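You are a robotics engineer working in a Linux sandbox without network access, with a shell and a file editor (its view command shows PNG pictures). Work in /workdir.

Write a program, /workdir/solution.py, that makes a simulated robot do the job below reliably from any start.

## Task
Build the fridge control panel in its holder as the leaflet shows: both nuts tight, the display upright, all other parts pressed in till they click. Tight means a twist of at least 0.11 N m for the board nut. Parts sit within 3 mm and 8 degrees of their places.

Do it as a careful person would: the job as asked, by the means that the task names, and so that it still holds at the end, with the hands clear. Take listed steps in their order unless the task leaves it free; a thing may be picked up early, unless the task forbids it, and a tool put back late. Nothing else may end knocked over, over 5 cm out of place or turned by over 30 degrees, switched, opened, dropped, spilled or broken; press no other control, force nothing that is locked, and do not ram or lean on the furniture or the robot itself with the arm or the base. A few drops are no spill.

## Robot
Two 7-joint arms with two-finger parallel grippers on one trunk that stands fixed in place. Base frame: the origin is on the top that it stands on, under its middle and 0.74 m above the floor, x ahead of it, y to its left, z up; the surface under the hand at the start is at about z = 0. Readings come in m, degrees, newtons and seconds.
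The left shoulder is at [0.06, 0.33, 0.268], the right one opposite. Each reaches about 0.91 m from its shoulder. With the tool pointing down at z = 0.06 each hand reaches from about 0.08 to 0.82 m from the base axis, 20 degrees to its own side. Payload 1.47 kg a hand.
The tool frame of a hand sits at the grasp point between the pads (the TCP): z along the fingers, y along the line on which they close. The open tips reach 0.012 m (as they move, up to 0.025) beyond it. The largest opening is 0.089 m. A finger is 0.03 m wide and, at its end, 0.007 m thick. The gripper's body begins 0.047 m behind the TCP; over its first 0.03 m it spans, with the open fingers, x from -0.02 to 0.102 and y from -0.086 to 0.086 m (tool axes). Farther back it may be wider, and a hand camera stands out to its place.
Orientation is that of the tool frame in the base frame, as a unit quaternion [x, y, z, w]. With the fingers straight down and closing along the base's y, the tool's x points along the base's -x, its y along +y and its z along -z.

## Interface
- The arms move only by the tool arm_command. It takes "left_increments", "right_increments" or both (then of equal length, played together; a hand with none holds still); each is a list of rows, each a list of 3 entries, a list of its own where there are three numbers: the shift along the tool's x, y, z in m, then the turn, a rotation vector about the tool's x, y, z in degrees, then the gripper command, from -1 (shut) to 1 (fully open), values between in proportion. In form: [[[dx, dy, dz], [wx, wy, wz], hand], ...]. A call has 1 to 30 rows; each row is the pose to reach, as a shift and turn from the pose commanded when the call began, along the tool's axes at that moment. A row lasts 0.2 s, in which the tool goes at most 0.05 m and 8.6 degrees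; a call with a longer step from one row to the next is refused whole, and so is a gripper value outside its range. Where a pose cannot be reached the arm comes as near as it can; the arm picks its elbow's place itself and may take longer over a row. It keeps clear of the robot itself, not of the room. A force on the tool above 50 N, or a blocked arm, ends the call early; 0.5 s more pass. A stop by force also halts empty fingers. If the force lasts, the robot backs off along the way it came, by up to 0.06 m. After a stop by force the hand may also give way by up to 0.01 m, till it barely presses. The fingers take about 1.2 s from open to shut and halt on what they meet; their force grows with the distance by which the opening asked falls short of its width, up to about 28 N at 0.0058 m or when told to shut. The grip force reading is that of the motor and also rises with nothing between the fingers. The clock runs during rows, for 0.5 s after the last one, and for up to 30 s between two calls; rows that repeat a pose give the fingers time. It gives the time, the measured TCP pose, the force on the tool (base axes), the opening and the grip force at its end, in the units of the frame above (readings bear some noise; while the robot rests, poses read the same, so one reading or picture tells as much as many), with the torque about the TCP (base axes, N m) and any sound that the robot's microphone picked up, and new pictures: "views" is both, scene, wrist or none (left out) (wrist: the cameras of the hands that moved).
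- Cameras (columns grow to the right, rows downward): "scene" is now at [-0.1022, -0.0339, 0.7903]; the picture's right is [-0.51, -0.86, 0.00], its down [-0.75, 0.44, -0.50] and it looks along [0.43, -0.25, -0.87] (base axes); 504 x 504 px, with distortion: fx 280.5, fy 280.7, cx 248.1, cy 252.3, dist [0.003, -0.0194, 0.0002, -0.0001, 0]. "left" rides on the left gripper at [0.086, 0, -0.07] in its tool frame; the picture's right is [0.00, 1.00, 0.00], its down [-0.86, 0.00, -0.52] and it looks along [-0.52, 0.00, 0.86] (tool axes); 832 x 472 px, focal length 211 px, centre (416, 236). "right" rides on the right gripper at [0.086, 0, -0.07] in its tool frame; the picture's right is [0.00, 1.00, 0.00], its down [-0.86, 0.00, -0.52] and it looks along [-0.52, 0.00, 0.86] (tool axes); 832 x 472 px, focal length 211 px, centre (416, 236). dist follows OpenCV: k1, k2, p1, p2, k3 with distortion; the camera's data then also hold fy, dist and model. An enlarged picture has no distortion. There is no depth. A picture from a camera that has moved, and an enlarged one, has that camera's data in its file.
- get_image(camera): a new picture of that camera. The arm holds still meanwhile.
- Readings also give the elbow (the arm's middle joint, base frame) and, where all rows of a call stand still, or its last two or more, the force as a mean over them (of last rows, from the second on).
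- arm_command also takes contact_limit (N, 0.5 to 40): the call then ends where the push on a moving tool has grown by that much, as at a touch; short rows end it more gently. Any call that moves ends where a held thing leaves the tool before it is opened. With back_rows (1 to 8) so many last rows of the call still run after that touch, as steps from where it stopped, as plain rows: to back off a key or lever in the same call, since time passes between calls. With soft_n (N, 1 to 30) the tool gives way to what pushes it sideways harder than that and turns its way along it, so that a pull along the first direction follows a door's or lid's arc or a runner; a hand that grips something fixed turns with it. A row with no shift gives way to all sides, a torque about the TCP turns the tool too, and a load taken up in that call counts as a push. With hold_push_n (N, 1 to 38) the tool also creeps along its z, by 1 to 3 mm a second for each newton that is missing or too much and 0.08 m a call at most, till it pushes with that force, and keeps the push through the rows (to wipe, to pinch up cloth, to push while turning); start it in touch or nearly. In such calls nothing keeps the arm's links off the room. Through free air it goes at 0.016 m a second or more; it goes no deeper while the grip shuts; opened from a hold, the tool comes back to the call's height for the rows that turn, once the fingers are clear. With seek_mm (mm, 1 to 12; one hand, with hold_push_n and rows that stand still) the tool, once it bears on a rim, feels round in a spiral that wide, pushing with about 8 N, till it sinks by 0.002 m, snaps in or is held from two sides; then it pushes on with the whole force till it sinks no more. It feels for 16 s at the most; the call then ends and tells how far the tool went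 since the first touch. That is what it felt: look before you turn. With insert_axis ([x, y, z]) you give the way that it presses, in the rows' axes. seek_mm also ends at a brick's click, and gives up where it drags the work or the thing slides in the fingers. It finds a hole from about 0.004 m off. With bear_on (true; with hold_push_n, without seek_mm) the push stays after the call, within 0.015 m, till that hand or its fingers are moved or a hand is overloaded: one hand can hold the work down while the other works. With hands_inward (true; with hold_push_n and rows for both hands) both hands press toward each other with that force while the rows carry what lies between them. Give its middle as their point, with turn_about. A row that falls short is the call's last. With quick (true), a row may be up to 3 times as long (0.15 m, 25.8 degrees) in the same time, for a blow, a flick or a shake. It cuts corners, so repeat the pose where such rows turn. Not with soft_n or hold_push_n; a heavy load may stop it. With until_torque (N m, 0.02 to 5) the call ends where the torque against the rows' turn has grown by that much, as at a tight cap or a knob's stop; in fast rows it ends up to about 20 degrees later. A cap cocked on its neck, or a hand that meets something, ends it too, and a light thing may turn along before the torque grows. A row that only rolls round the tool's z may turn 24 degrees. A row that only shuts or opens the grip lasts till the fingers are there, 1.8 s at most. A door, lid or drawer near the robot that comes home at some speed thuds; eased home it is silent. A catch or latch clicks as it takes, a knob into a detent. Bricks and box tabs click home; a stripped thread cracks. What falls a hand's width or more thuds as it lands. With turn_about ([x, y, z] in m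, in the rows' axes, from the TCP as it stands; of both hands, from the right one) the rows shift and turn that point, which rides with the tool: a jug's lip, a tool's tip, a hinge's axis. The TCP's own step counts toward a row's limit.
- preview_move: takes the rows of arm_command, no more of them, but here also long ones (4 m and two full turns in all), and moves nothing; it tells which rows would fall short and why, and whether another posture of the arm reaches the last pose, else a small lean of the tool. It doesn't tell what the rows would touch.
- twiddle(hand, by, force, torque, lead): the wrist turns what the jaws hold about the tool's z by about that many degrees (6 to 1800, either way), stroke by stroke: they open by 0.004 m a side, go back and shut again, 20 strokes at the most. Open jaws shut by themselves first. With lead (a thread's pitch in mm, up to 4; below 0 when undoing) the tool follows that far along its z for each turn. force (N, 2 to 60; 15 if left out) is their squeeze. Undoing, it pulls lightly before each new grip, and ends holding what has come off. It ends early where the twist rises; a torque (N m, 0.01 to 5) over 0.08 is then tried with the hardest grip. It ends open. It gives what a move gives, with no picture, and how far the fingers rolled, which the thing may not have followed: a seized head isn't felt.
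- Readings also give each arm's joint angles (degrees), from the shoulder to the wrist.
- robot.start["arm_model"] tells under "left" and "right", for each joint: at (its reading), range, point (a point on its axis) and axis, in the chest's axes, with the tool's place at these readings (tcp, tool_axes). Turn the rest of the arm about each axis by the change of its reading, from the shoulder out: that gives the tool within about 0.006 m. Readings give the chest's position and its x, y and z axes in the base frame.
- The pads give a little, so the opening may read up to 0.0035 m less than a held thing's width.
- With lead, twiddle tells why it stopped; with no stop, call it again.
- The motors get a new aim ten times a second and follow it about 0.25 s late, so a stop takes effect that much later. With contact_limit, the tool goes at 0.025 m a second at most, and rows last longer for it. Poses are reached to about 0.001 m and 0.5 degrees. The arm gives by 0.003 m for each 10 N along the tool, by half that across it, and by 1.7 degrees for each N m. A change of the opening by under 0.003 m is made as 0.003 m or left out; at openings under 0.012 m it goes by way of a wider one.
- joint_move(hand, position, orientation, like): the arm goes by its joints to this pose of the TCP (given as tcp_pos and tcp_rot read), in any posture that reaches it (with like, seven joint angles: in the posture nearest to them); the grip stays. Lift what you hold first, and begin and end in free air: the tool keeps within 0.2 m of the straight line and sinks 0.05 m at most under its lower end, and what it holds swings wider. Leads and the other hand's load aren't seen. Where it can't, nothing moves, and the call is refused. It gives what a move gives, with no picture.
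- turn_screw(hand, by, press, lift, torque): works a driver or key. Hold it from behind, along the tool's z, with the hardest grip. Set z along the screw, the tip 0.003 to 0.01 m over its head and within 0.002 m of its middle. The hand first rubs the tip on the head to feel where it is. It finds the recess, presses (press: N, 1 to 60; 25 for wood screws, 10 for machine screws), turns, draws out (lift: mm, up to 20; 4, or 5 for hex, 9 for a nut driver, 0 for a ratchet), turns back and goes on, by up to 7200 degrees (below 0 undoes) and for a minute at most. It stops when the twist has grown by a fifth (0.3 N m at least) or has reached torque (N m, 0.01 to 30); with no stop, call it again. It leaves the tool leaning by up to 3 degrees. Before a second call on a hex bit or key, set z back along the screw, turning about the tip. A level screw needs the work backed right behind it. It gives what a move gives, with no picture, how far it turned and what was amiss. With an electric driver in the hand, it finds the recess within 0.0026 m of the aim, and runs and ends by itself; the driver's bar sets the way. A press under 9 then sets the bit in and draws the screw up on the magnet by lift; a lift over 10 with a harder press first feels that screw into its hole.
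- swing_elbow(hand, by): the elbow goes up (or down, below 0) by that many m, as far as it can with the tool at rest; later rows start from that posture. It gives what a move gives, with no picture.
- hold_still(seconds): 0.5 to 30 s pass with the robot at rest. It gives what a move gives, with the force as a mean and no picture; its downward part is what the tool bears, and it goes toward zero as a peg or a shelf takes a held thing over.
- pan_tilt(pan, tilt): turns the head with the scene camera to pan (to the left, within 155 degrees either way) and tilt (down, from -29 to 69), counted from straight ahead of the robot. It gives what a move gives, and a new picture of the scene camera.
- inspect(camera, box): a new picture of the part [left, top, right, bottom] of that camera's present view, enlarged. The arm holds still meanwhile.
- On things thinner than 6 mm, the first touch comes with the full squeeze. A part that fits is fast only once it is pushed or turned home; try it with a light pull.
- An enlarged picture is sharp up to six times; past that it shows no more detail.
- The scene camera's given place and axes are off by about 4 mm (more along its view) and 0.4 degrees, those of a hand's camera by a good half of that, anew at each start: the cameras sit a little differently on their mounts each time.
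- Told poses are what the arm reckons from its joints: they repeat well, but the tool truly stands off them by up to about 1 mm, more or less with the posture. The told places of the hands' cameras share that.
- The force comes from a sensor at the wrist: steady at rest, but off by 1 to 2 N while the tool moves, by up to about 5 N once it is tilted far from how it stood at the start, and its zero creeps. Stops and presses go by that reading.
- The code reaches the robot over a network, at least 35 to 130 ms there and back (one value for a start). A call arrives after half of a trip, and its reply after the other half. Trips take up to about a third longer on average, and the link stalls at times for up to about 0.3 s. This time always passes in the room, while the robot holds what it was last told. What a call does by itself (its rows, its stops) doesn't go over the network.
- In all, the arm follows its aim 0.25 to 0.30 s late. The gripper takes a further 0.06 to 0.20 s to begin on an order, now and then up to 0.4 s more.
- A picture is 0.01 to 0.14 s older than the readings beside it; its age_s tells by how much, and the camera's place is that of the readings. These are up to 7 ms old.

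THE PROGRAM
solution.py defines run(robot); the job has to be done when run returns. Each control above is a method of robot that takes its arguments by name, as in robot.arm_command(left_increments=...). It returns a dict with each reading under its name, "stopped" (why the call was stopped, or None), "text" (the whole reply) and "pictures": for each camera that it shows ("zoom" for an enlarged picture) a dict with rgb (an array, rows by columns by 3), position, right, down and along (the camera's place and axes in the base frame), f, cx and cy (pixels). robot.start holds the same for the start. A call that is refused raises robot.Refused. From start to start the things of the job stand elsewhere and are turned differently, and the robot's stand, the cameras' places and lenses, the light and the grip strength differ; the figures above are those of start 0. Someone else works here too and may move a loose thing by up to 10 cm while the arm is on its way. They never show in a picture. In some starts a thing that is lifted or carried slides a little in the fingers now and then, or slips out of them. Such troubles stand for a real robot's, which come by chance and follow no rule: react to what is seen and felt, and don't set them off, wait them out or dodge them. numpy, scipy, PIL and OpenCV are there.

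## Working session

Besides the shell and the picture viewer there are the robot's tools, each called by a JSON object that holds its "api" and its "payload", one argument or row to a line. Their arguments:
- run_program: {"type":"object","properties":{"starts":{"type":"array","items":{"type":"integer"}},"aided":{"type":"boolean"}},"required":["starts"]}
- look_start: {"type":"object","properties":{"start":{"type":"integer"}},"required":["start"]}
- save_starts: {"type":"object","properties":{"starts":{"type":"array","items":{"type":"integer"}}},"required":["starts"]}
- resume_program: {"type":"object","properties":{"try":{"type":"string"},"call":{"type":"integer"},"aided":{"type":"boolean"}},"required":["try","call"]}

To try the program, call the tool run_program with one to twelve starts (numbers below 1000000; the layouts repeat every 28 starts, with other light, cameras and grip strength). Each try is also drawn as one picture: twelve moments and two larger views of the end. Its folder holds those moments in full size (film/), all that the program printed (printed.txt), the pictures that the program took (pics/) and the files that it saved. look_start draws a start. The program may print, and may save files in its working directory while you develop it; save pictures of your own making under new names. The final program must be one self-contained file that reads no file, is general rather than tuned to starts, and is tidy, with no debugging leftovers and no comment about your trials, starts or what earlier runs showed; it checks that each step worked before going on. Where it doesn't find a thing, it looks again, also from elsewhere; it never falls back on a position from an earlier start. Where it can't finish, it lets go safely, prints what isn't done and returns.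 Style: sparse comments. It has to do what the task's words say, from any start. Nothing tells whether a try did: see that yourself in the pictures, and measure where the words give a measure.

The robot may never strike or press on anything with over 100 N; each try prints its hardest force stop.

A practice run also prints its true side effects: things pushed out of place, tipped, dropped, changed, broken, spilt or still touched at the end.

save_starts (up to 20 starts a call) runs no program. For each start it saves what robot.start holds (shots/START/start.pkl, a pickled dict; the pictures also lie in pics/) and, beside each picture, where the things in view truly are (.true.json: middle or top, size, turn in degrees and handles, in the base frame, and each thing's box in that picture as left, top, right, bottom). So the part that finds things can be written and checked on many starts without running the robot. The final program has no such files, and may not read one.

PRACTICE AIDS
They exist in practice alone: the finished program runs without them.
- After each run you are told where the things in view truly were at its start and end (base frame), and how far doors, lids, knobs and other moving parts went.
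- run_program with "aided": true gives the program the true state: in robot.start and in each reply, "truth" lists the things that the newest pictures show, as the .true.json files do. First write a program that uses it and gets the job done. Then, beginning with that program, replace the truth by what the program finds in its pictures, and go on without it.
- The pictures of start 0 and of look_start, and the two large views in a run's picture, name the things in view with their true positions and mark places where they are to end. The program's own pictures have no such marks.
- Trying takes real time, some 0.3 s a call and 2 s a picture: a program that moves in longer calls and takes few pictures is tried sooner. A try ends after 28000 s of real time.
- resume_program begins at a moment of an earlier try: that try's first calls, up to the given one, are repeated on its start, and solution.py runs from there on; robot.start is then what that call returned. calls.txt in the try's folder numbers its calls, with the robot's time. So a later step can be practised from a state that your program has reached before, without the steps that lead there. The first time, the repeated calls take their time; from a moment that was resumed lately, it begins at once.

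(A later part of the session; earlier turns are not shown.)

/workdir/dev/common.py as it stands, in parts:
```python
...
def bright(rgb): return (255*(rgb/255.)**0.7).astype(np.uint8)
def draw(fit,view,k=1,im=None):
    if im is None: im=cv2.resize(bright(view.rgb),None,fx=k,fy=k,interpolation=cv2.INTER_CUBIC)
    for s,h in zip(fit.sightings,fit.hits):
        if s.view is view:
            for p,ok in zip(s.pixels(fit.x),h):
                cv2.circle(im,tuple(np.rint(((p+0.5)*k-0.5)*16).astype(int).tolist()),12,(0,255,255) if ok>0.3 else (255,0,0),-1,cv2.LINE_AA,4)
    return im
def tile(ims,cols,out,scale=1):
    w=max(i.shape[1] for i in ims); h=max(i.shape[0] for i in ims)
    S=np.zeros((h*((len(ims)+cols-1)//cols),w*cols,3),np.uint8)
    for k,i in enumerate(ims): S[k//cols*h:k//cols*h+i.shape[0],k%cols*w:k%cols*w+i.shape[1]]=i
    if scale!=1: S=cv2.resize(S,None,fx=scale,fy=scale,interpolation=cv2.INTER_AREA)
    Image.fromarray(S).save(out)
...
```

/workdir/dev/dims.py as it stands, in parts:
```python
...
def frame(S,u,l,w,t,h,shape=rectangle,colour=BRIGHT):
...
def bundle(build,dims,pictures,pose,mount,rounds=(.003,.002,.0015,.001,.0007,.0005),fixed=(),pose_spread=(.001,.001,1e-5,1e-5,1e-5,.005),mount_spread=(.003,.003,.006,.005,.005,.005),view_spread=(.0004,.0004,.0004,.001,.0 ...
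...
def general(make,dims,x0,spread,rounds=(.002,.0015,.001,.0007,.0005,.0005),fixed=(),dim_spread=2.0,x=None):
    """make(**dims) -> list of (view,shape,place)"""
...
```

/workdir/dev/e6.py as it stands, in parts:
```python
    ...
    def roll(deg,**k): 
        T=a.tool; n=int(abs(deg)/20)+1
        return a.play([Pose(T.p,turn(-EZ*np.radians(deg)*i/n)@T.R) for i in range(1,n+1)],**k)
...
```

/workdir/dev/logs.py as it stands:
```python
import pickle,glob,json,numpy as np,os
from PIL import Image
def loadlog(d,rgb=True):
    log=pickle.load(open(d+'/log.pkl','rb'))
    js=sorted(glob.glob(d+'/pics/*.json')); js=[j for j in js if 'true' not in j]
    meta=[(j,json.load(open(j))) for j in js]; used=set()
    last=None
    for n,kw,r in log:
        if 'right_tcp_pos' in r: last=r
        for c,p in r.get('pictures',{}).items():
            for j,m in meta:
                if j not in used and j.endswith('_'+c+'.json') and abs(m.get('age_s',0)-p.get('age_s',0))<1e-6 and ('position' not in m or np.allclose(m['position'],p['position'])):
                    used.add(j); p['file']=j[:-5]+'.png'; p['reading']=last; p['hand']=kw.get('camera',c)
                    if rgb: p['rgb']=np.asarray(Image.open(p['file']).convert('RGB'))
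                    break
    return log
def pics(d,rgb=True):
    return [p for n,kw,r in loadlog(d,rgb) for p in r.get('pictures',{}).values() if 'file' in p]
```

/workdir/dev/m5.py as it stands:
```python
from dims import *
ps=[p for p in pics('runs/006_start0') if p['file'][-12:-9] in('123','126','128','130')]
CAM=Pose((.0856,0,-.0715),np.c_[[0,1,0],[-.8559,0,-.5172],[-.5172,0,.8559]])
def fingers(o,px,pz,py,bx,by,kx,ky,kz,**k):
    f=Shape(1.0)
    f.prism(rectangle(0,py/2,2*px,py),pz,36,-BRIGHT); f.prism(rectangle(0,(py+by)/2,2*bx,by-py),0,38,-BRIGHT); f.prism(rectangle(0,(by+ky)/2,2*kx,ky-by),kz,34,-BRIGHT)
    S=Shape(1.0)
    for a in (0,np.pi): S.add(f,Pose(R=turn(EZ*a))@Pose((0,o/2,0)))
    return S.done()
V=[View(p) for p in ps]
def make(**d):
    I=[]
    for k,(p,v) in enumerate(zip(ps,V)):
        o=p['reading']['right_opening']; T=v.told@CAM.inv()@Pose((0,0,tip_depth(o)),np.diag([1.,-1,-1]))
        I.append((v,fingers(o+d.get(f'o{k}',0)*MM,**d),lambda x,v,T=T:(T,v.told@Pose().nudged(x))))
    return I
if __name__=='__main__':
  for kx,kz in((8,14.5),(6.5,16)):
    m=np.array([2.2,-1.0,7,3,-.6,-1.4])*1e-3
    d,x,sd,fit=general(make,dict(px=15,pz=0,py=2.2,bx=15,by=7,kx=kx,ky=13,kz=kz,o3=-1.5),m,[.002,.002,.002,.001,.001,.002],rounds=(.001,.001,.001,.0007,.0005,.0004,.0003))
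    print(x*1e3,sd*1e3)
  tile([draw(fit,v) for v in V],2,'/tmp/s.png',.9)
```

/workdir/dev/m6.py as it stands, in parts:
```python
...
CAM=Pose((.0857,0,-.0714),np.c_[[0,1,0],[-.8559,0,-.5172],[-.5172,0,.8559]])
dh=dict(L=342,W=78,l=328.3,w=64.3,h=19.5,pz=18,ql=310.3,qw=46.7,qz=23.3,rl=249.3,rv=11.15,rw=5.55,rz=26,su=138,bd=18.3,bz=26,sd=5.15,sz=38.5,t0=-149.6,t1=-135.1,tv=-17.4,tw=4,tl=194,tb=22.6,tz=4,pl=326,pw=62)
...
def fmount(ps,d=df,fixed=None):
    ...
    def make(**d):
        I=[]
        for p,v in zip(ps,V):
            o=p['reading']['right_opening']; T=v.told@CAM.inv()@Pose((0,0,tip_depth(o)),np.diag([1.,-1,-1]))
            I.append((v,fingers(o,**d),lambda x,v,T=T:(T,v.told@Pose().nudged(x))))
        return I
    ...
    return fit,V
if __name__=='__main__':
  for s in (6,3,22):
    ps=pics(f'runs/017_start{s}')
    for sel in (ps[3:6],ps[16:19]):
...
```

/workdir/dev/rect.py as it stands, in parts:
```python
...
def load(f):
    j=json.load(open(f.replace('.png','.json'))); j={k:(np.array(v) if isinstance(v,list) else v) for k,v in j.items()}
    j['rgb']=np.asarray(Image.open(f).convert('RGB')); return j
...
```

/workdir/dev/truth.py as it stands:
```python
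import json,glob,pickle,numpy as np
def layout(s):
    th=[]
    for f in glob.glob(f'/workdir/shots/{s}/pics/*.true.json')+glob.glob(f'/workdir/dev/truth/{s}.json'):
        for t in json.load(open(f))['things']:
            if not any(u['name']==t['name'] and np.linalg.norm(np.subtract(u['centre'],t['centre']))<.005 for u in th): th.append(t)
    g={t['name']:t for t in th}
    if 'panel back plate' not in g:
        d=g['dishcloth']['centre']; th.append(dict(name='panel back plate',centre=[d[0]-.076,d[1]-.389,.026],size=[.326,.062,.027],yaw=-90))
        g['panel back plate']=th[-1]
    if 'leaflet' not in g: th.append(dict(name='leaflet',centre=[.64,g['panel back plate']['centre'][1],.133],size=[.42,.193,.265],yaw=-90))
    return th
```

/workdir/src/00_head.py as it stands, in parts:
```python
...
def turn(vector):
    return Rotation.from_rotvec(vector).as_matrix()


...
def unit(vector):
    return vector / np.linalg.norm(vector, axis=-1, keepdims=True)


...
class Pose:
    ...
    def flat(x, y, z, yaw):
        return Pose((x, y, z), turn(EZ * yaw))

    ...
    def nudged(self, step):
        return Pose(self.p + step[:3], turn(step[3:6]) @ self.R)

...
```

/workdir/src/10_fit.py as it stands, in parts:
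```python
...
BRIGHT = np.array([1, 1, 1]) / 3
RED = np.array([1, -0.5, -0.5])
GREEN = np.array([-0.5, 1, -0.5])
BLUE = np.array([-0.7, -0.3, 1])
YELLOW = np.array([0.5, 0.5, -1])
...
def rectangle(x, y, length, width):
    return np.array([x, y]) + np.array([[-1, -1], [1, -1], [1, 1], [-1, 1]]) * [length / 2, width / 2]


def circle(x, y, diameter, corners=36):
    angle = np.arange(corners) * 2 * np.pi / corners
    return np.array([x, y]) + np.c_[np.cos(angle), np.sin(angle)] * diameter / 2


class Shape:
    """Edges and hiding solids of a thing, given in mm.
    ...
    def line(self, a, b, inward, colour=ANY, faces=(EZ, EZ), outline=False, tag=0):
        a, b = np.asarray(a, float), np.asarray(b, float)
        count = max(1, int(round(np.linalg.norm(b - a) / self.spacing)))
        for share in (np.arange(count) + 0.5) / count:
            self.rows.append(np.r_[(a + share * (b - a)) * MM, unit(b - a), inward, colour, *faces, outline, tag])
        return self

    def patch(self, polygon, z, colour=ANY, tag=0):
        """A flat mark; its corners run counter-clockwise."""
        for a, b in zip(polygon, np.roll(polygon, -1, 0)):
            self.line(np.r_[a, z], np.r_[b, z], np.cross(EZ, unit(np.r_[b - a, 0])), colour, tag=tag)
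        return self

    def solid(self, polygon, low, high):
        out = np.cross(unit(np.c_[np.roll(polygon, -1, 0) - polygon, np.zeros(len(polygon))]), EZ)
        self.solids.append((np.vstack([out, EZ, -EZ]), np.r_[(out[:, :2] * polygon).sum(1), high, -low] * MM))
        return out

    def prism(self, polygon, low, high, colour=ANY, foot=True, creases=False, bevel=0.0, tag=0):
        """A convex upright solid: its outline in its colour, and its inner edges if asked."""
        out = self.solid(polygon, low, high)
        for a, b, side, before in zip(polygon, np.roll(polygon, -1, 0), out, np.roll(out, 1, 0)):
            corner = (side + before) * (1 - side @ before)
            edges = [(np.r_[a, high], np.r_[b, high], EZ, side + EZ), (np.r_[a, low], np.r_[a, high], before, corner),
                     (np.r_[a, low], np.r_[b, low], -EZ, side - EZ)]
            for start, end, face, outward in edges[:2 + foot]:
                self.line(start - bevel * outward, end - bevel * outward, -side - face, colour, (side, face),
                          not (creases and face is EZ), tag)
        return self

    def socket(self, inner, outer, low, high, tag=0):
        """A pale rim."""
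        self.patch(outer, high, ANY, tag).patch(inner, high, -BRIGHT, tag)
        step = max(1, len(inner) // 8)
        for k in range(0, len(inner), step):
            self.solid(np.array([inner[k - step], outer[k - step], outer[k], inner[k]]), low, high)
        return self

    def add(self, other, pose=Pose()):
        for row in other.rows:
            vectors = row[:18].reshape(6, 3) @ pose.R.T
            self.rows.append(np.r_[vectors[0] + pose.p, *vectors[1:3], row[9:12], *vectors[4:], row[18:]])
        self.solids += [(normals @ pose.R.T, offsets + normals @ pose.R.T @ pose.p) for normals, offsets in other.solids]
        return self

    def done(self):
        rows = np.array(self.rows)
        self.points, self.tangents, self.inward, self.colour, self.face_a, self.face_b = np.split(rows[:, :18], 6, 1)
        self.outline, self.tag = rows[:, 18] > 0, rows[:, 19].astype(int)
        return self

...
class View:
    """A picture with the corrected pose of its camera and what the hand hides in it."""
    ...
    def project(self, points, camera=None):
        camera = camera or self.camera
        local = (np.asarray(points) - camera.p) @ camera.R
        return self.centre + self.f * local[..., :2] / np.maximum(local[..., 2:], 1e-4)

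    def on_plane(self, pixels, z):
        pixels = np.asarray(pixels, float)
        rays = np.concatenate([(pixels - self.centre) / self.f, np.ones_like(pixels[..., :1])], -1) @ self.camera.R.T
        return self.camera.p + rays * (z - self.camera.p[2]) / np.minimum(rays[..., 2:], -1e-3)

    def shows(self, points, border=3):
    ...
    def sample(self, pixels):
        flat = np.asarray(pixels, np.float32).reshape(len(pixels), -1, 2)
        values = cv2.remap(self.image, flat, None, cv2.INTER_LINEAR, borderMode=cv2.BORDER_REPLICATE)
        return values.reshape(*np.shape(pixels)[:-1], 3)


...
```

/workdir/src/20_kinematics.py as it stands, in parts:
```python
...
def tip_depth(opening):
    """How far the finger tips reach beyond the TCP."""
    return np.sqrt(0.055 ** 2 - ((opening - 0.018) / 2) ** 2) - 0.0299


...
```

View /tmp/s.png

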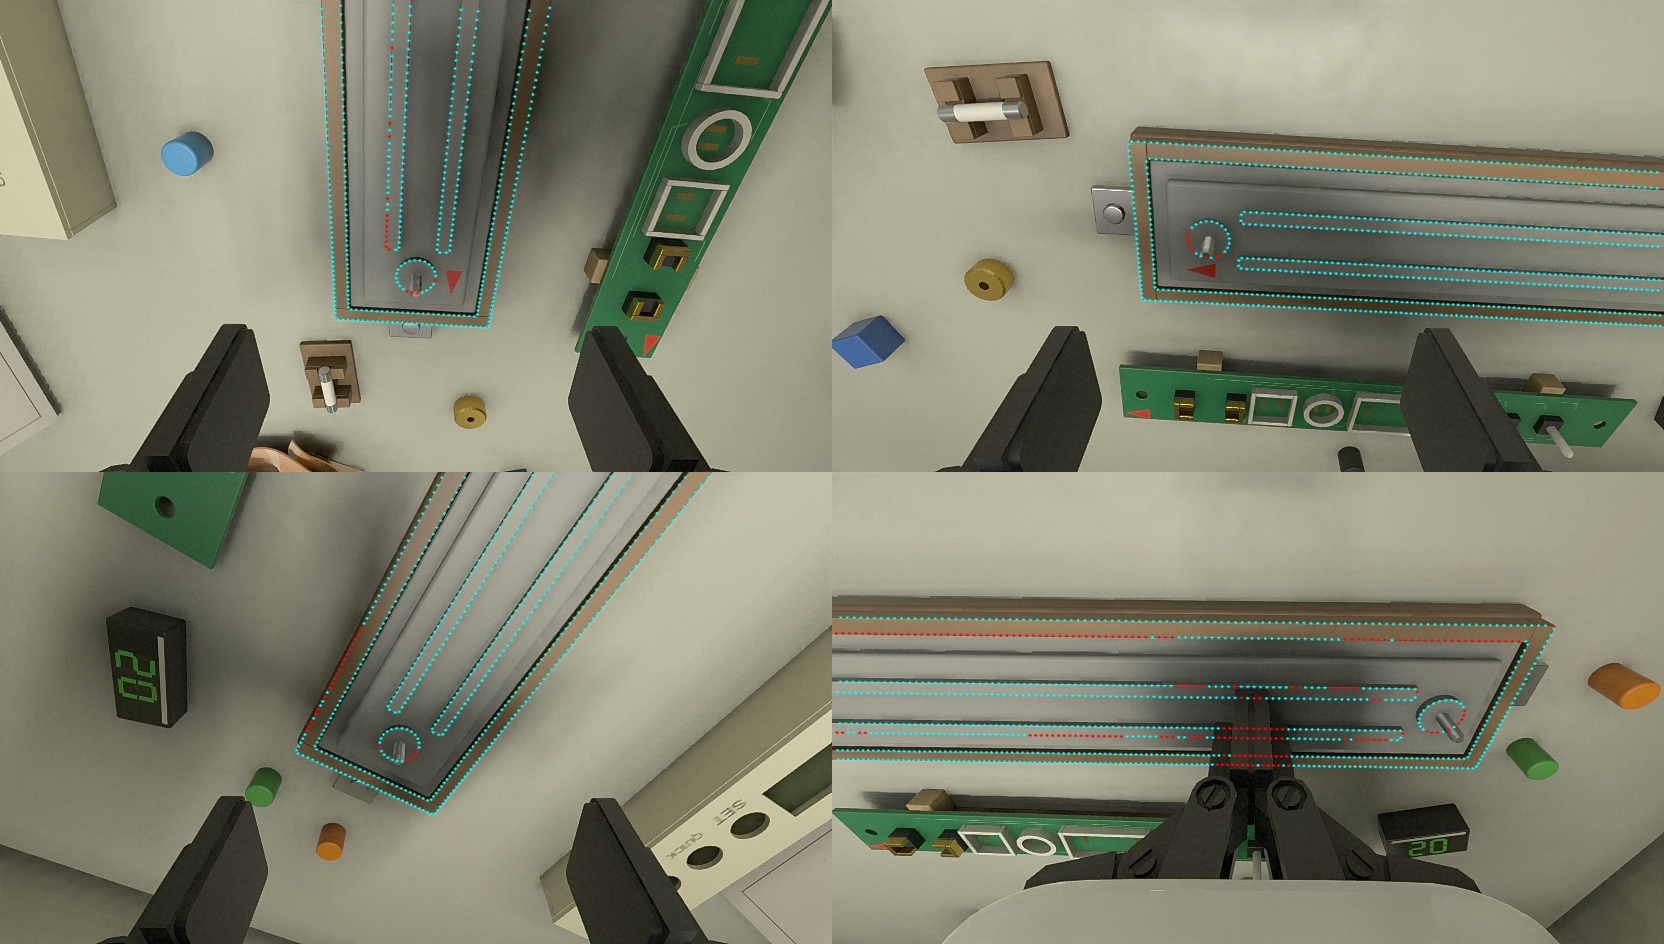

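```bash
cd /workdir && cat > dev/m7.py <<'E'
from m6 import *
def simple(L,W,l,w,h,rl,rv,rw,rz,su,bd,bz):
    S=Shape(2.5)
    S.patch(rectangle(0,0,L,W),h,ANY); S.patch(rectangle(0,0,l,w),h,-BRIGHT)
    for s in (-1,1):
        S.solid(rectangle(s*(L+l)/4,0,(L-l)/2,W),0,h); S.solid(rectangle(0,s*(W+w)/4,L,(W-w)/2),0,h)
        S.patch(rectangle(0,s*rv,rl,rw),rz)
        S.patch(circle(s*su,0,bd,24),bz)
    return S.done()
M={6:[-1.7538,-1.7617,-3.22,-0.6987,-3.2525,-0.4641],3:[0.0172,-0.8691,-1.5532,-0.3202,0.7156,0.8417],22:[-0.6493,0.381,-6.2162,0.1983,-3.9356,-4.6587]}
M={k:np.array(v)*1e-3 for k,v in M.items()}
def fing(o,px,py,pt,bx,by,bz,bt,kx,ky,kz,dx,**k):
    f=Shape(1.0)
    f.prism(rectangle(0,py/2,2*px,py),pz0+k['pz'],pt,-BRIGHT,bevel=k['bev']); f.prism(rectangle(0,(py+by)/2,2*bx,by-py),bz,bt,-BRIGHT); f.prism(rectangle(0,(by+ky)/2,2*kx,ky-by),kz,34,-BRIGHT)
    S=Shape(1.0)
    for a in (0,np.pi): S.add(f,Pose((dx*MM,0,0),turn(EZ*a))@Pose((0,o/2,0)))
    return S.done()
pz0=0
if __name__=='__main__':
  P=[];V=[]
  for s in M:
    ps=pics(f'runs/017_start{s}')
    d={k:dh[k] for k in 'L W l w h rl rv rw rz su bd bz'.split()}; d.update(rz=25.6,h=19.1,W=77,w=64,bz=25.9)
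    M[s]=bundle(simple,d,ps[6:16],Pose.flat(.315,-.165,0,-np.pi/2),M[s]+[0,0,.002,0,0,0],rounds=(.002,.0015,.0015,.001,.001,.0007,.0005,.0005),view_spread=(.0002,)*3+(.0005,)*3,fixed=('rz',))[3]
    for k in (3,4,5): P.append(ps[k]); V.append(View(ps[k],M[s]))
  pickle.dump(M,open('dev/mounts.pkl','wb'))
  def make(**d):
    I=[];S=[fing(P[k]['reading']['right_opening'],**d) for k in range(3)]
    for k,(p,v) in enumerate(zip(P,V)):
        T=v.told@CAM.inv()@Pose((0,0,tip_depth(P[k%3]['reading']['right_opening'])),np.diag([1.,-1,-1]))
        I.append((v,S[k%3],lambda x,v,T=T,j=k//3:(T,v.camera@Pose().nudged(x[6*j:6*j+6]))))
    return I
  d=dict(px=15,pz=1.7,py=1.9,pt=38,bx=15.7,by=6.8,bz=3,bt=41,kx=7.5,ky=13.9,kz=14,dx=.5,bev=0.2)
  d2,x,sd,fit=general(make,d,np.zeros(18),np.tile([.0001,.0001,.0001,.0005,.0005,.0005],3),rounds=(.0015,.001,.001,.001,.0007,.0005,.0004,.0003,.0003),fixed=('bev',))
  print(x.reshape(3,6)*1e3)
  tile([draw(fit,v) for v in V[:4]],2,'/tmp/s.png',1)
E
python dev/m7.py
```

```text
L=342.02(0.26) W=77.04(0.12) l=328.76(0.25) w=63.96(0.10) h=19.07(0.03) rl=250.38(0.24) rv=11.03(0.02) rw=5.61(0.02) su=138.44(0.11) bd=17.92(0.09) bz=25.82(0.10)
pose [0.3584 0.3404 0.     0.0005 0.0001 1.0585] mount [-1.7575 -1.7523 -1.0451  0.5502 -3.1795 -0.6471] sd [0.1175 0.1286 0.2574 0.6578 0.5309 0.5688]
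views [0.103  0.0691 0.1661 0.2119 0.1066 0.2912]
scores [0.89, 0.91, 0.86, 0.82, 0.88, 0.93, 0.78, 0.71, 0.73, 0.75]
L=340.83(0.26) W=76.81(0.11) l=327.63(0.24) w=63.76(0.09) h=19.19(0.03) rl=249.56(0.24) rv=11.00(0.02) rw=5.58(0.02) su=137.99(0.10) bd=17.83(0.09) bz=25.85(0.10)
pose [ 0.0876  0.511  -0.      0.0001  0.0002  1.2889] mount [ 0.0886 -0.8807  1.0484  0.8326  0.2487  0.501 ] sd [0.1161 0.1266 0.2478 0.6502 0.5256 0.568 ]
views [0.1125 0.0774 0.1078 0.1757 0.0933 0.1363]
scores [0.9, 0.92, 0.87, 0.82, 0.89, 0.93, 0.81, 0.72, 0.72, 0.74]
L=341.19(0.26) W=76.84(0.11) l=327.92(0.24) w=63.71(0.09) h=19.39(0.03) rl=249.83(0.24) rv=11.02(0.02) rw=5.54(0.02) su=138.17(0.10) bd=17.90(0.08) bz=25.96(0.09)
pose [ 0.3067 -0.072   0.      0.0002  0.      0.0269] mount [-0.5729  0.3649 -3.6944  1.3415 -4.3499 -4.7942] sd [0.1194 0.131  0.2514 0.6614 0.5367 0.5687]
views [0.0872 0.0788 0.1098 0.128  0.0886 0.1381]
scores [0.91, 0.94, 0.89, 0.84, 0.9, 0.95, 0.81, 0.75, 0.73, 0.76]
px=15.78(0.02) pz=0.87(0.06) py=2.05(0.01) pt=39.17(0.05) bx=15.46(0.05) by=6.81(0.02) bz=2.82(0.08) bt=40.89(0.07) kx=7.23(0.06) ky=13.86(0.03) kz=11.68(0.09) dx=0.87(0.06)
scores [0.73, 0.66, 0.66, 0.77, 0.72, 0.62, 0.7, 0.69, 0.66]
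[[ 0.0888  0.1979 -0.0985 -0.4295  0.3723 -0.7328]
 [-0.0194 -0.1946  0.0498  0.6456 -0.022  -0.0382]
 [ 0.0483 -0.0224  0.0823  0.2537  0.0366 -0.2862]]
```

```bash
cd /workdir
cat > /tmp/a.py <<'E'
import sys; sys.path.insert(0,'/workdir/dev')
from m7 import *
ps=pics('runs/017_start6')
ims=[bright(ps[k]['rgb'][60:420,236:596]) for k in (27,28,31,32,33,35,36,37)]
tile(ims,4,'/tmp/s.png',1.2)
E
python /tmp/a.py
```

```text
(no output)
```

View /tmp/s.png

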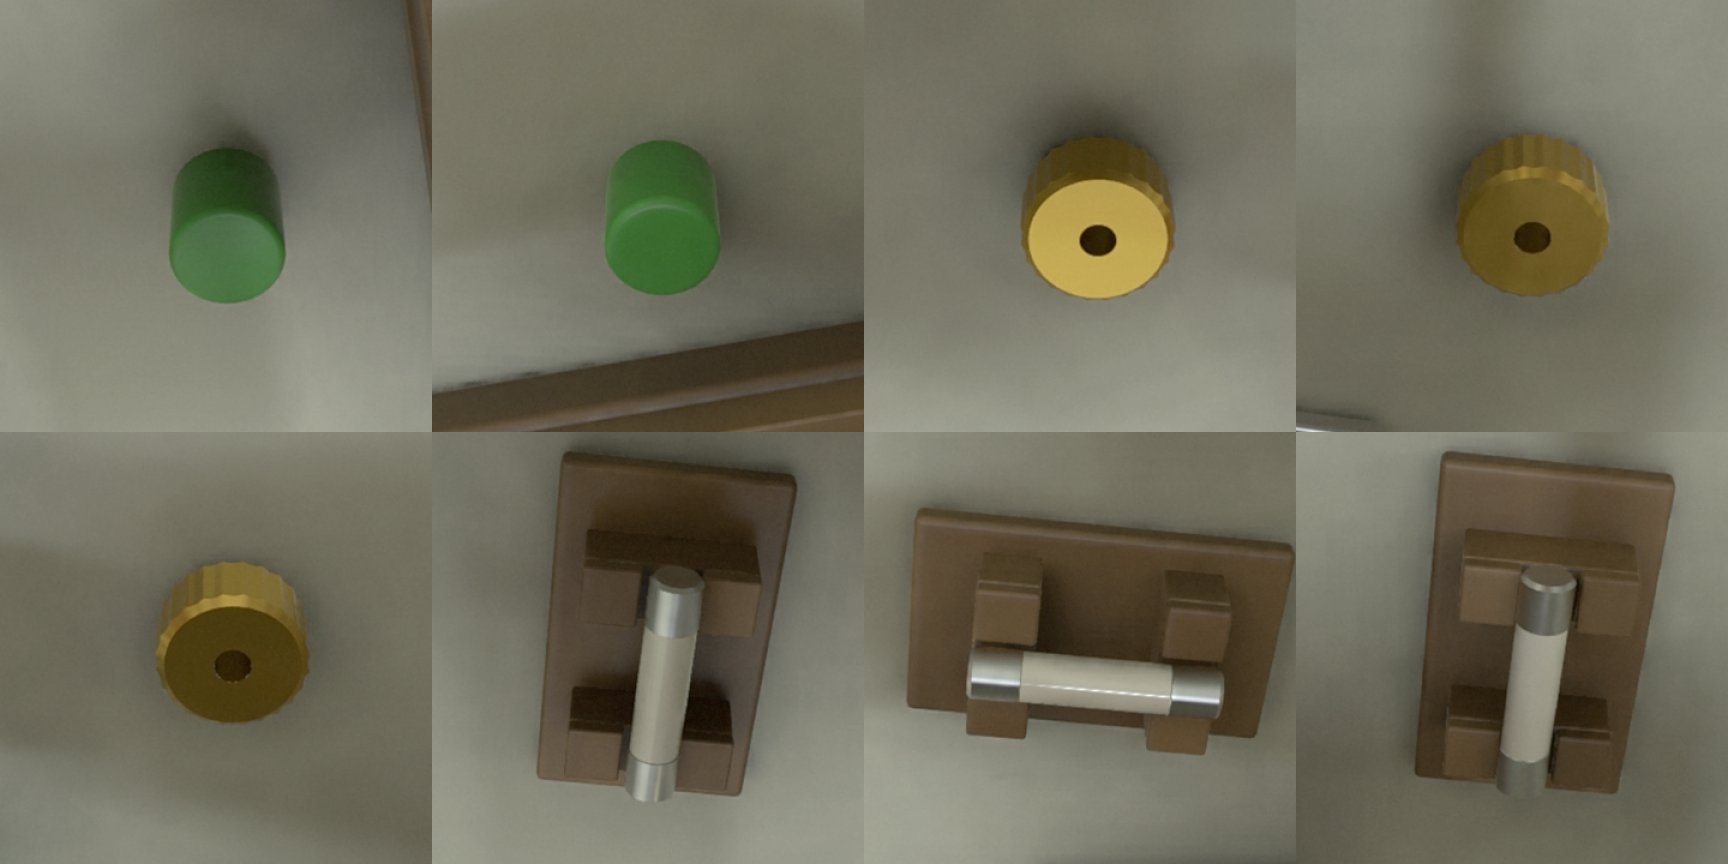

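```bash
cd /workdir && cat > dev/m8.py <<'E'
from m7 import *
M=pickle.load(open('dev/mounts.pkl','rb'))
ps=pics('runs/017_start6'); m=M[6]
def B(f,d,P,pose,**k): return bundle(f,d,P,pose,m,mount_spread=[1e-6]*6,pose_spread=(.002,.002,1e-5,1e-5,1e-5,.02),view_spread=(.0002,)*3+(.0005,)*3,**k)
def relay(a,h,b): return Shape(1.0).prism(rectangle(0,0,a,a),0,h,BLUE,creases=True,bevel=b).done()
def disp(l,w,h,b,bl,bw,bv): return Shape(1.5).prism(rectangle(0,0,l,w),0,h,-BRIGHT,creases=True,bevel=b).patch(rectangle(0,bv,bl,bw),h,BRIGHT).done()
def cap(d,h,b): return Shape(1.0).prism(circle(0,0,d),0,h,GREEN,bevel=b).done()
def nut(d,h,b,hd): return Shape(1.0).prism(circle(0,0,d),0,h,YELLOW,bevel=b).patch(circle(0,0,hd,12),h,-BRIGHT).done()
def fuse(d,l,c,z,L,W,T,cu,cl,cw,ch,gap):
    f=Shape(1.0).prism(circle(0,0,d,24),-l/2,l/2,ANY)
    S=Shape(1.0).add(f,Pose((0,0,z*MM),turn(EY*np.pi/2)))
    for s in (-1,1):
        S.line((s*c,-2,z+2.7),(s*c,2,z+2.7),-s*EX)
        for t in (-1,1): S.prism(rectangle(s*cu,t*(cw+gap)/4,cl,(cw-gap)/2),T,ch,creases=True,foot=False)
    S.prism(rectangle(0,0,L,W),0,T,RED)
    return S.done()
def cover(L,W,h,b,wu,wl,ww,hu,hp,hd):
    S=Shape(2.0).prism(rectangle(0,0,L,W),0,h,ANY,creases=True,bevel=b).patch(rectangle(wu,0,wl,ww),h,-BRIGHT)
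    for k in range(3): S.patch(circle(hu+k*hp,0,hd,24),h,-BRIGHT)
    return S.done()
ims=[]
R=(.002,.0015,.001,.0007,.0005,.0004)
for f,d,P,pose,fx in ((relay,dict(a=20,h=18,b=.2),ps[19:23],(.301,.118,-88),('h',)),(disp,dict(l=48,w=24,h=18,b=.3,bl=43,bw=2.6,bv=-9),ps[23:27],(.217,0,-179),('h',)),(cap,dict(d=15,h=16,b=.3),ps[27:31],(.382,-.121,0),('h',)),(nut,dict(d=20,h=11,b=.5,hd=4.6),ps[31:35],(.343,.073,0),('h',)),
   (fuse,dict(d=6.2,l=32,c=9.5,z=15,L=50,W=30,T=2,cu=12,cl=8,cw=22,ch=15,gap=7),ps[35:39],(.399,-.004,-97),()),(cover,dict(L=320,W=56,h=34,b=.3,wu=12,wl=48,ww=22,hu=52,hp=26,hd=17),ps[39:43],(.48,-.165,-90),('L',))):
    d,V,fits,_=B(f,d,P,Pose.flat(pose[0],pose[1],0,np.radians(pose[2])),rounds=R,fixed=fx)
    ims+=[draw(f,v)[:,180:650] for f,v in zip(fits,V)][:2]
tile(ims,4,'/tmp/s.png',.9)
E
python dev/m8.py | grep -v -e ^views
```

```text
a=21.05(0.41) b=0.59(0.20)
pose [ 0.111   0.3231 -0.0001  0.     -0.      2.61  ] mount [-1.7575 -1.7523 -1.0451  0.5502 -3.1795 -0.6471] sd [0.001 0.001 0.001 0.001 0.001 0.001]
scores [0.9, 0.91, 0.88, 0.89]
l=47.02(0.11) w=22.96(0.10) b=-0.00(0.04) bl=42.59(0.16) bw=2.46(0.04) bv=-9.60(0.03)
pose [0.5567 0.942  0.0006 0.     0.     6.5015] mount [-1.7575 -1.7523 -1.0451  0.5502 -3.1796 -0.6471] sd [0.001 0.001 0.001 0.001 0.001 0.001]
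scores [0.82, 0.9, 0.79, 0.97]
d=14.89(0.05) b=0.13(0.02)
pose [ 0.5847  0.2734 -0.0011  0.      0.     -1.9819] mount [-1.7575 -1.7522 -1.0451  0.5502 -3.1795 -0.6471] sd [0.001 0.001 0.001 0.001 0.001 0.001]
scores [0.83, 0.93, 0.91, 0.85]
d=20.24(0.07) b=0.50(0.04) hd=4.93(0.08)
pose [0.113  0.525  0.0002 0.     0.     2.1714] mount [-1.7575 -1.7523 -1.0451  0.5502 -3.1795 -0.6471] sd [0.001 0.001 0.001 0.001 0.001 0.001]
scores [0.95, 0.94, 0.92, 0.93]
d=5.66(0.04) l=32.57(0.08) c=9.73(0.07) z=14.60(0.08) L=50.10(0.06) W=30.01(0.05) T=2.71(0.10) cu=12.07(0.02) cl=7.91(0.04) cw=21.84(0.05) ch=13.79(0.07) gap=7.91(0.06)
pose [ 0.5033  0.3043  0.0015  0.0001 -0.     -6.0479] mount [-1.7575 -1.7523 -1.0451  0.5502 -3.1795 -0.6471] sd [0.001 0.001 0.001 0.001 0.001 0.001]
scores [0.74, 0.77, 0.77, 0.8]
W=55.69(0.15) h=32.98(0.17) b=-0.27(0.08) wu=12.54(0.13) wl=48.51(0.13) ww=25.57(0.08) hu=52.01(0.11) hp=26.12(0.06) hd=17.09(0.06)
pose [-0.6243  0.8662  0.0008  0.0005  0.0002  1.3935] mount [-1.7575 -1.7523 -1.0451  0.5502 -3.1796 -0.6471] sd [0.001 0.001 0.001 0.001 0.001 0.001]
scores [0.67, 0.82, 0.88, 0.9]
```

View /tmp/s.png

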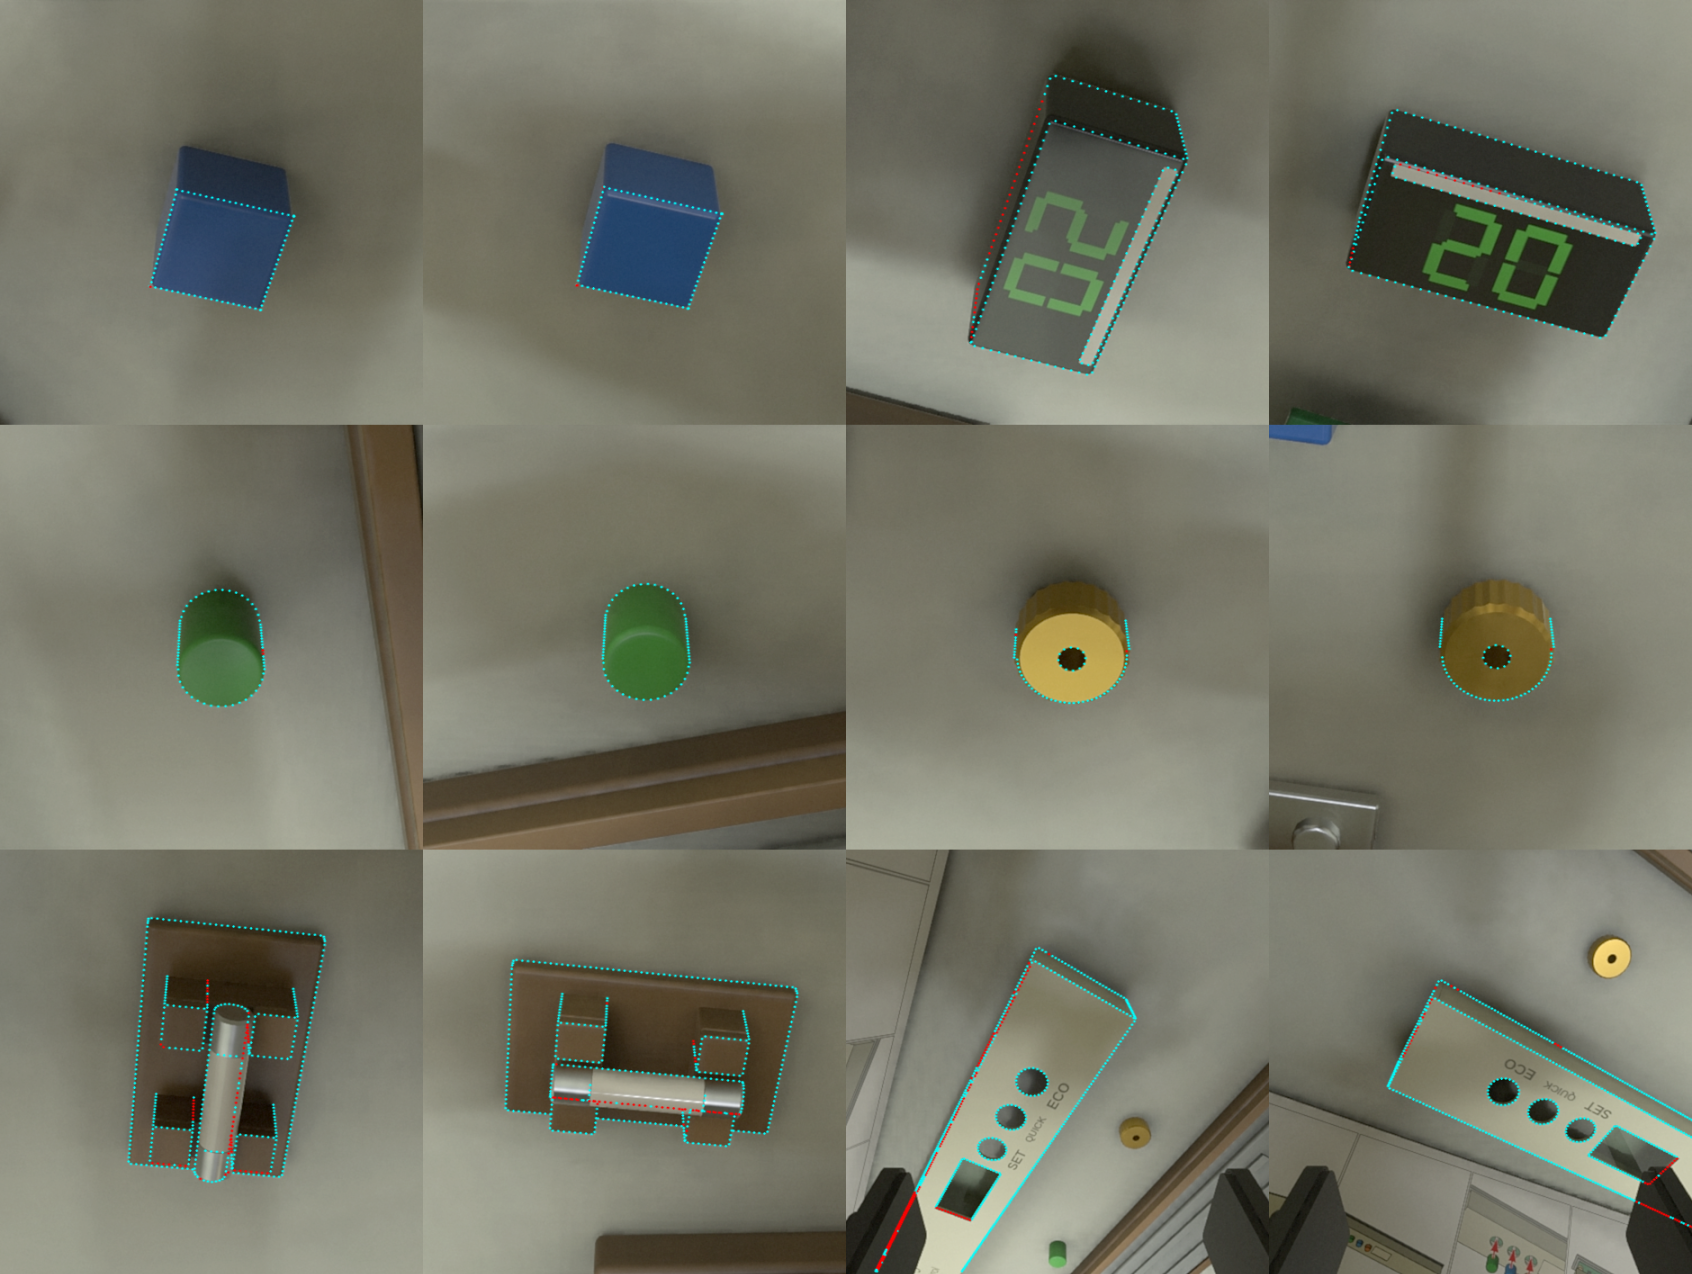

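```bash
cd /workdir && python - <<'E'
import re
p='src/10_fit.py'; s=open(p).read()
s=s.replace('''    def solid(self, polygon, low, high):
        out = np.cross(unit(np.c_[np.roll(polygon, -1, 0) - polygon, np.zeros(len(polygon))]), EZ)
        self.solids.append((np.vstack([out, EZ, -EZ]), np.r_[(out[:, :2] * polygon).sum(1), high, -low] * MM))
        return out
''','''    def solid(self, polygon, low, high, bevel=0.0):
        out = np.cross(unit(np.c_[np.roll(polygon, -1, 0) - polygon, np.zeros(len(polygon))]), EZ)
        offsets = np.r_[(out[:, :2] * polygon).sum(1), high, -low] - bevel
        self.solids.append((np.vstack([out, EZ, -EZ]), offsets * MM))
        return out
''').replace("out = self.solid(polygon, low, high)\n","out = self.solid(polygon, low, high, bevel)\n")
open(p,'w').write(s)
E
cat > src/12_shapes.py <<'E'


# ---------------------------------------------------------------- the things of the job (mm; x along the panel, z = 0 at the foot)

STUDS, KEYS = (-138, 138), (52, 78, 104)
MARK = 1  # tag of the edges that tell one end of a thing from the other


def arrow(tip, base, y):
    return np.array([[tip, y], [base, y - 3.9], [base, y + 3.9]])


def finger_shape(opening):
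    """Both fingers in the tool frame."""
    finger = Shape(1.0).prism(rectangle(0, 1.025, 31.55, 2.05), 0.87, 39.2, -BRIGHT, bevel=0.2)
    finger.prism(rectangle(0, 4.43, 30.9, 4.76), 2.8, 40.9, -BRIGHT).prism(rectangle(0, 10.35, 14.5, 7.05), 11.7, 34, -BRIGHT)
    tips = Pose((0.87 * MM, 0, tip_depth(opening)), turn(EX * np.pi))
    shape = Shape(1.0)
    for side in (0, np.pi):
        shape.add(finger, tips @ Pose(R=turn(EZ * side)) @ Pose((0, opening / 2, 0)))
    return shape.done()


def hand_screen(opening):
    """What the hand hides from its own camera, in the tool frame."""
    shape, gap, tip = Shape(), opening / 2 / MM, tip_depth(opening) / MM
    for side in (-1, 1):
        shape.solid(rectangle(0.9, side * (gap + 3.5), 33, 8.4), tip - 42, tip + 0.3)
        shape.solid(rectangle(0.9, side * (gap + 10), 17, 10), tip - 42, tip - 10)
        shape.solid(rectangle(0, side * (gap + 16), 32, 22), tip - 60, tip - 33)
        shape.solid(rectangle(0, side * (gap / 2 + 26), 36, gap + 40), -80, tip - 48)
    shape.solid(rectangle(0, 0, 80, 110), -150, -50)
    return shape


def plate_shape():
    shape = Shape(2.5).patch(arrow(-149.6, -134.9, -17.1), 23.3, RED, MARK)
    shape.solid(rectangle(0, 0, 326, 62), 0, 18)
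    for side, stud in zip((-1, 1), STUDS):
        shape.patch(rectangle(0, side * 11, 250, 5.6), 25.6).patch(circle(stud, 0, 17.9, 24), 25.9)
        shape.prism(circle(stud, 0, 5.1, 12), 26, 38, foot=False)
    return shape.done()


def holder_shape():
    return Shape(2.5).socket(rectangle(0, 0, 328.1, 63.8), rectangle(0, 0, 341.4, 76.9), 0, 19.2).add(plate_shape()).done()


def board_shape():
    shape = Shape().prism(rectangle(0, 0, 300, 42), 0, 2, GREEN).patch(arrow(-149, -134.4, -16.2), 2, RED, MARK)
    for x in (-67, -57, -35.5, -28.5, -4, 28):
        shape.patch(rectangle(x, 0, 2.7, 8.4), 2, RED)
    for x in STUDS:
        shape.patch(circle(x, 0, 6.9, 12), 2, -GREEN)
    shape.socket(rectangle(-62, 0, 21.3, 21.3), rectangle(-62, 0, 26.1, 26.1), 2, 7, MARK)
    shape.socket(circle(-32, 0, 17.2, 24), circle(-32, 0, 23.4, 24), 2, 7, MARK)
    shape.socket(rectangle(12, 0, 49.3, 25.3), rectangle(12, 0, 54.1, 30.1), 2, 7)
    for x in KEYS:
        shape.prism(rectangle(x, 0, 11.5, 11.5), 2, 7, -GREEN).solid(circle(x, 0, 5, 8), 7, 26)
    for x in (-112.7, -83.3):
        shape.prism(rectangle(x, 0, 11, 13.6), 2, 13.3, -GREEN)
    return shape.done()


def fuse_shape():
    tube = Shape(1.0).prism(circle(0, 0, 6.2, 24), -16, 16)
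    shape = Shape(1.0).add(tube, Pose((0, 0, 3 * MM), turn(EY * np.pi / 2)))
    for side in (-1, 1):
        shape.line((side * 9.7, -2, 5.7), (side * 9.7, 2, 5.7), -side * EX)
    return shape.done()


def fuse_rest_shape():
    shape = Shape(1.5).prism(rectangle(0, 0, 50, 30), 0, 2.7, RED)
    for x, y in itertools.product((-12, 12), (-7.4, 7.4)):
        shape.prism(rectangle(x, y, 8, 7), 2.7, 13.8, foot=False, creases=True)
    return shape.done()


def display_shape():
    shape = Shape(1.5).prism(rectangle(0, 0, 47.8, 23.8), 0, 18, -BRIGHT, creases=True, bevel=0.3)
    return shape.patch(rectangle(0, -9.6, 42.6, 2.5), 18, BRIGHT, MARK).done()


def cover_shape():
    shape = Shape(2.5).prism(rectangle(0, 0, 320, 56), 0, 33.8, creases=True)
    shape.patch(rectangle(12, 0, 48.5, 25.5), 33.8, -BRIGHT)
    for x in KEYS:
        shape.patch(circle(x, 0, 17.1, 24), 33.8, -BRIGHT, MARK)
    return shape.done()


def nut_shape():
    return Shape(1.0).prism(circle(0, 0, 20.1), 0, 11, YELLOW, bevel=0.45).patch(circle(0, 0, 4.9, 12), 11, -BRIGHT).done()


def round_shape(diameter, height, colour):
    return Shape(1.0).prism(circle(0, 0, diameter), 0, height, colour, bevel=0.15).done()


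def relay_shape():
    return Shape(1.0).prism(rectangle(0, 0, 20, 20), 0, 18, BLUE, creases=True, bevel=0.15).done()
E
cat > dev/w1.py <<'E'
from common import *
from truth import layout
def plan_view(view,xs,ys,z):
    pts=np.stack([*np.meshgrid(xs,ys,indexing='ij'),np.full((len(xs),len(ys)),z)],-1)
    return view.sample(view.project(pts)),view.shows(pts)
def wall(view):
    xs,ys=np.arange(.0,.56,.01),np.arange(-.3,-.95,-.002)
    im,seen=plan_view(view,xs,ys,0); g=np.log(im.mean(2)+8)
    drop=g[:,:-5]-g[:,5:]; ok=seen[:,:-5]&seen[:,5:]
    sc=((drop>.1)&ok).sum(0); sc2=(np.clip(drop,0,.2)*ok).sum(0)/.2
    return ys[:-5]-.005,sc2,ok.sum(0),im,seen
if __name__=='__main__':
  ims=[]
  for s in range(28):
    st=pickle.load(open(f'shots/{s}/start.pkl','rb')); hy=[t for t in layout(s) if t['name']=='panel back plate'][0]['centre'][1]
    T=Pose(st['right_tcp_pos'],Rotation.from_quat(st['right_tcp_rot']).as_matrix())
    v=View(st['pictures']['right'],screens=[(hand_screen(.0887),T)])
    y,sc,n,im,seen=wall(v); k=sc.argmax(); far=np.abs(y-(hy-.35))>.025
    print(s,T.p,round(y[k]-hy,3),round(sc[k],1),n[k],'other',round(sc[far].max(),1),round(y[far][sc[far].argmax()]-hy,3))
    if s in(0,1,7,9,13,20,24,26):
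        U,V=np.meshgrid(np.arange(832),np.arange(472)); P=v.on_plane(np.stack([U,V],-1),-.3); m=~v.shows(P,-1)
        i=bright(v.rgb).copy(); i[m]=i[m]*[1,.5,.5]+[60,0,0]*(i[m]<190); ims.append(i)
  tile(ims,3,'/tmp/s.png',.7)
E
python dev/w1.py
```

```text
0 [ 0.414  -0.4893  0.2897] -0.344 34.0 34 other 16.6 -0.156
1 [ 0.2764 -0.4069  0.2947] -0.342 48.0 48 other 14.8 -0.166
2 [ 0.2677 -0.3774  0.2559] -0.342 36.0 36 other 22.9 -0.162
3 [ 0.3909 -0.4291  0.3573] -0.338 39.0 39 other 15.1 -0.322
4 [ 0.367  -0.4171  0.2898] -0.338 39.0 39 other 16.5 -0.152
5 [ 0.3506 -0.4835  0.3574] -0.336 43.0 43 other 13.6 -0.146
6 [ 0.2902 -0.3606  0.3402] -0.336 48.0 48 other 17.2 -0.154
7 [ 0.2644 -0.3804  0.3269] -0.34 51.0 51 other 14.9 -0.25
8 [ 0.2628 -0.3808  0.2541] -0.338 38.0 38 other 15.9 -0.28
9 [ 0.1524 -0.6088  0.3064] -0.34 57.0 57 other 16.7 -0.278
10 [ 0.3172 -0.3993  0.3219] -0.338 45.0 45 other 15.2 -0.144
11 [ 0.3364 -0.4149  0.3518] -0.336 44.0 44 other 14.5 -0.15
12 [ 0.3221 -0.4054  0.337 ] -0.34 45.0 45 other 13.8 -0.324
13 [ 0.2842 -0.3652  0.2659] -0.338 47.0 47 other 19.0 -0.148
14 [ 0.2885 -0.3619  0.3277] -0.34 48.0 48 other 14.2 -0.148
15 [ 0.4174 -0.5141  0.3476] -0.338 36.0 36 other 16.7 -0.158
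16 [ 0.4337 -0.4733  0.3149] -0.336 33.0 33 other 13.0 -0.316
17 [ 0.2778 -0.3703  0.2757] -0.338 48.0 48 other 12.8 -0.162
18 [ 0.2613 -0.3821  0.2963] -0.336 50.0 50 other 15.0 -0.204
19 [ 0.0667 -0.6232  0.2872] -0.342 57.0 57 other 15.8 -0.324
20 [ 0.4478 -0.4219  0.2687] -0.336 31.0 31 other 13.8 -0.32
21 [ 0.2923 -0.4504  0.3548] -0.336 48.0 48 other 14.6 -0.322
22 [ 0.3423 -0.4104  0.3457] -0.334 43.0 43 other 13.9 -0.316
23 [ 0.3715 -0.4256  0.2809] -0.34 38.0 38 other 13.7 -0.322
24 [ 0.3479 -0.4051  0.3379] -0.336 42.0 42 other 12.0 -0.318
25 [ 0.0662 -0.6238  0.3399] -0.338 57.0 57 other 18.1 -0.324
26 [ 0.2692 -0.3766  0.3532] -0.34 51.0 51 other 21.1 -0.198
27 [ 0.3594 -0.4091  0.2922] -0.334 40.0 40 other 13.9 -0.318
```

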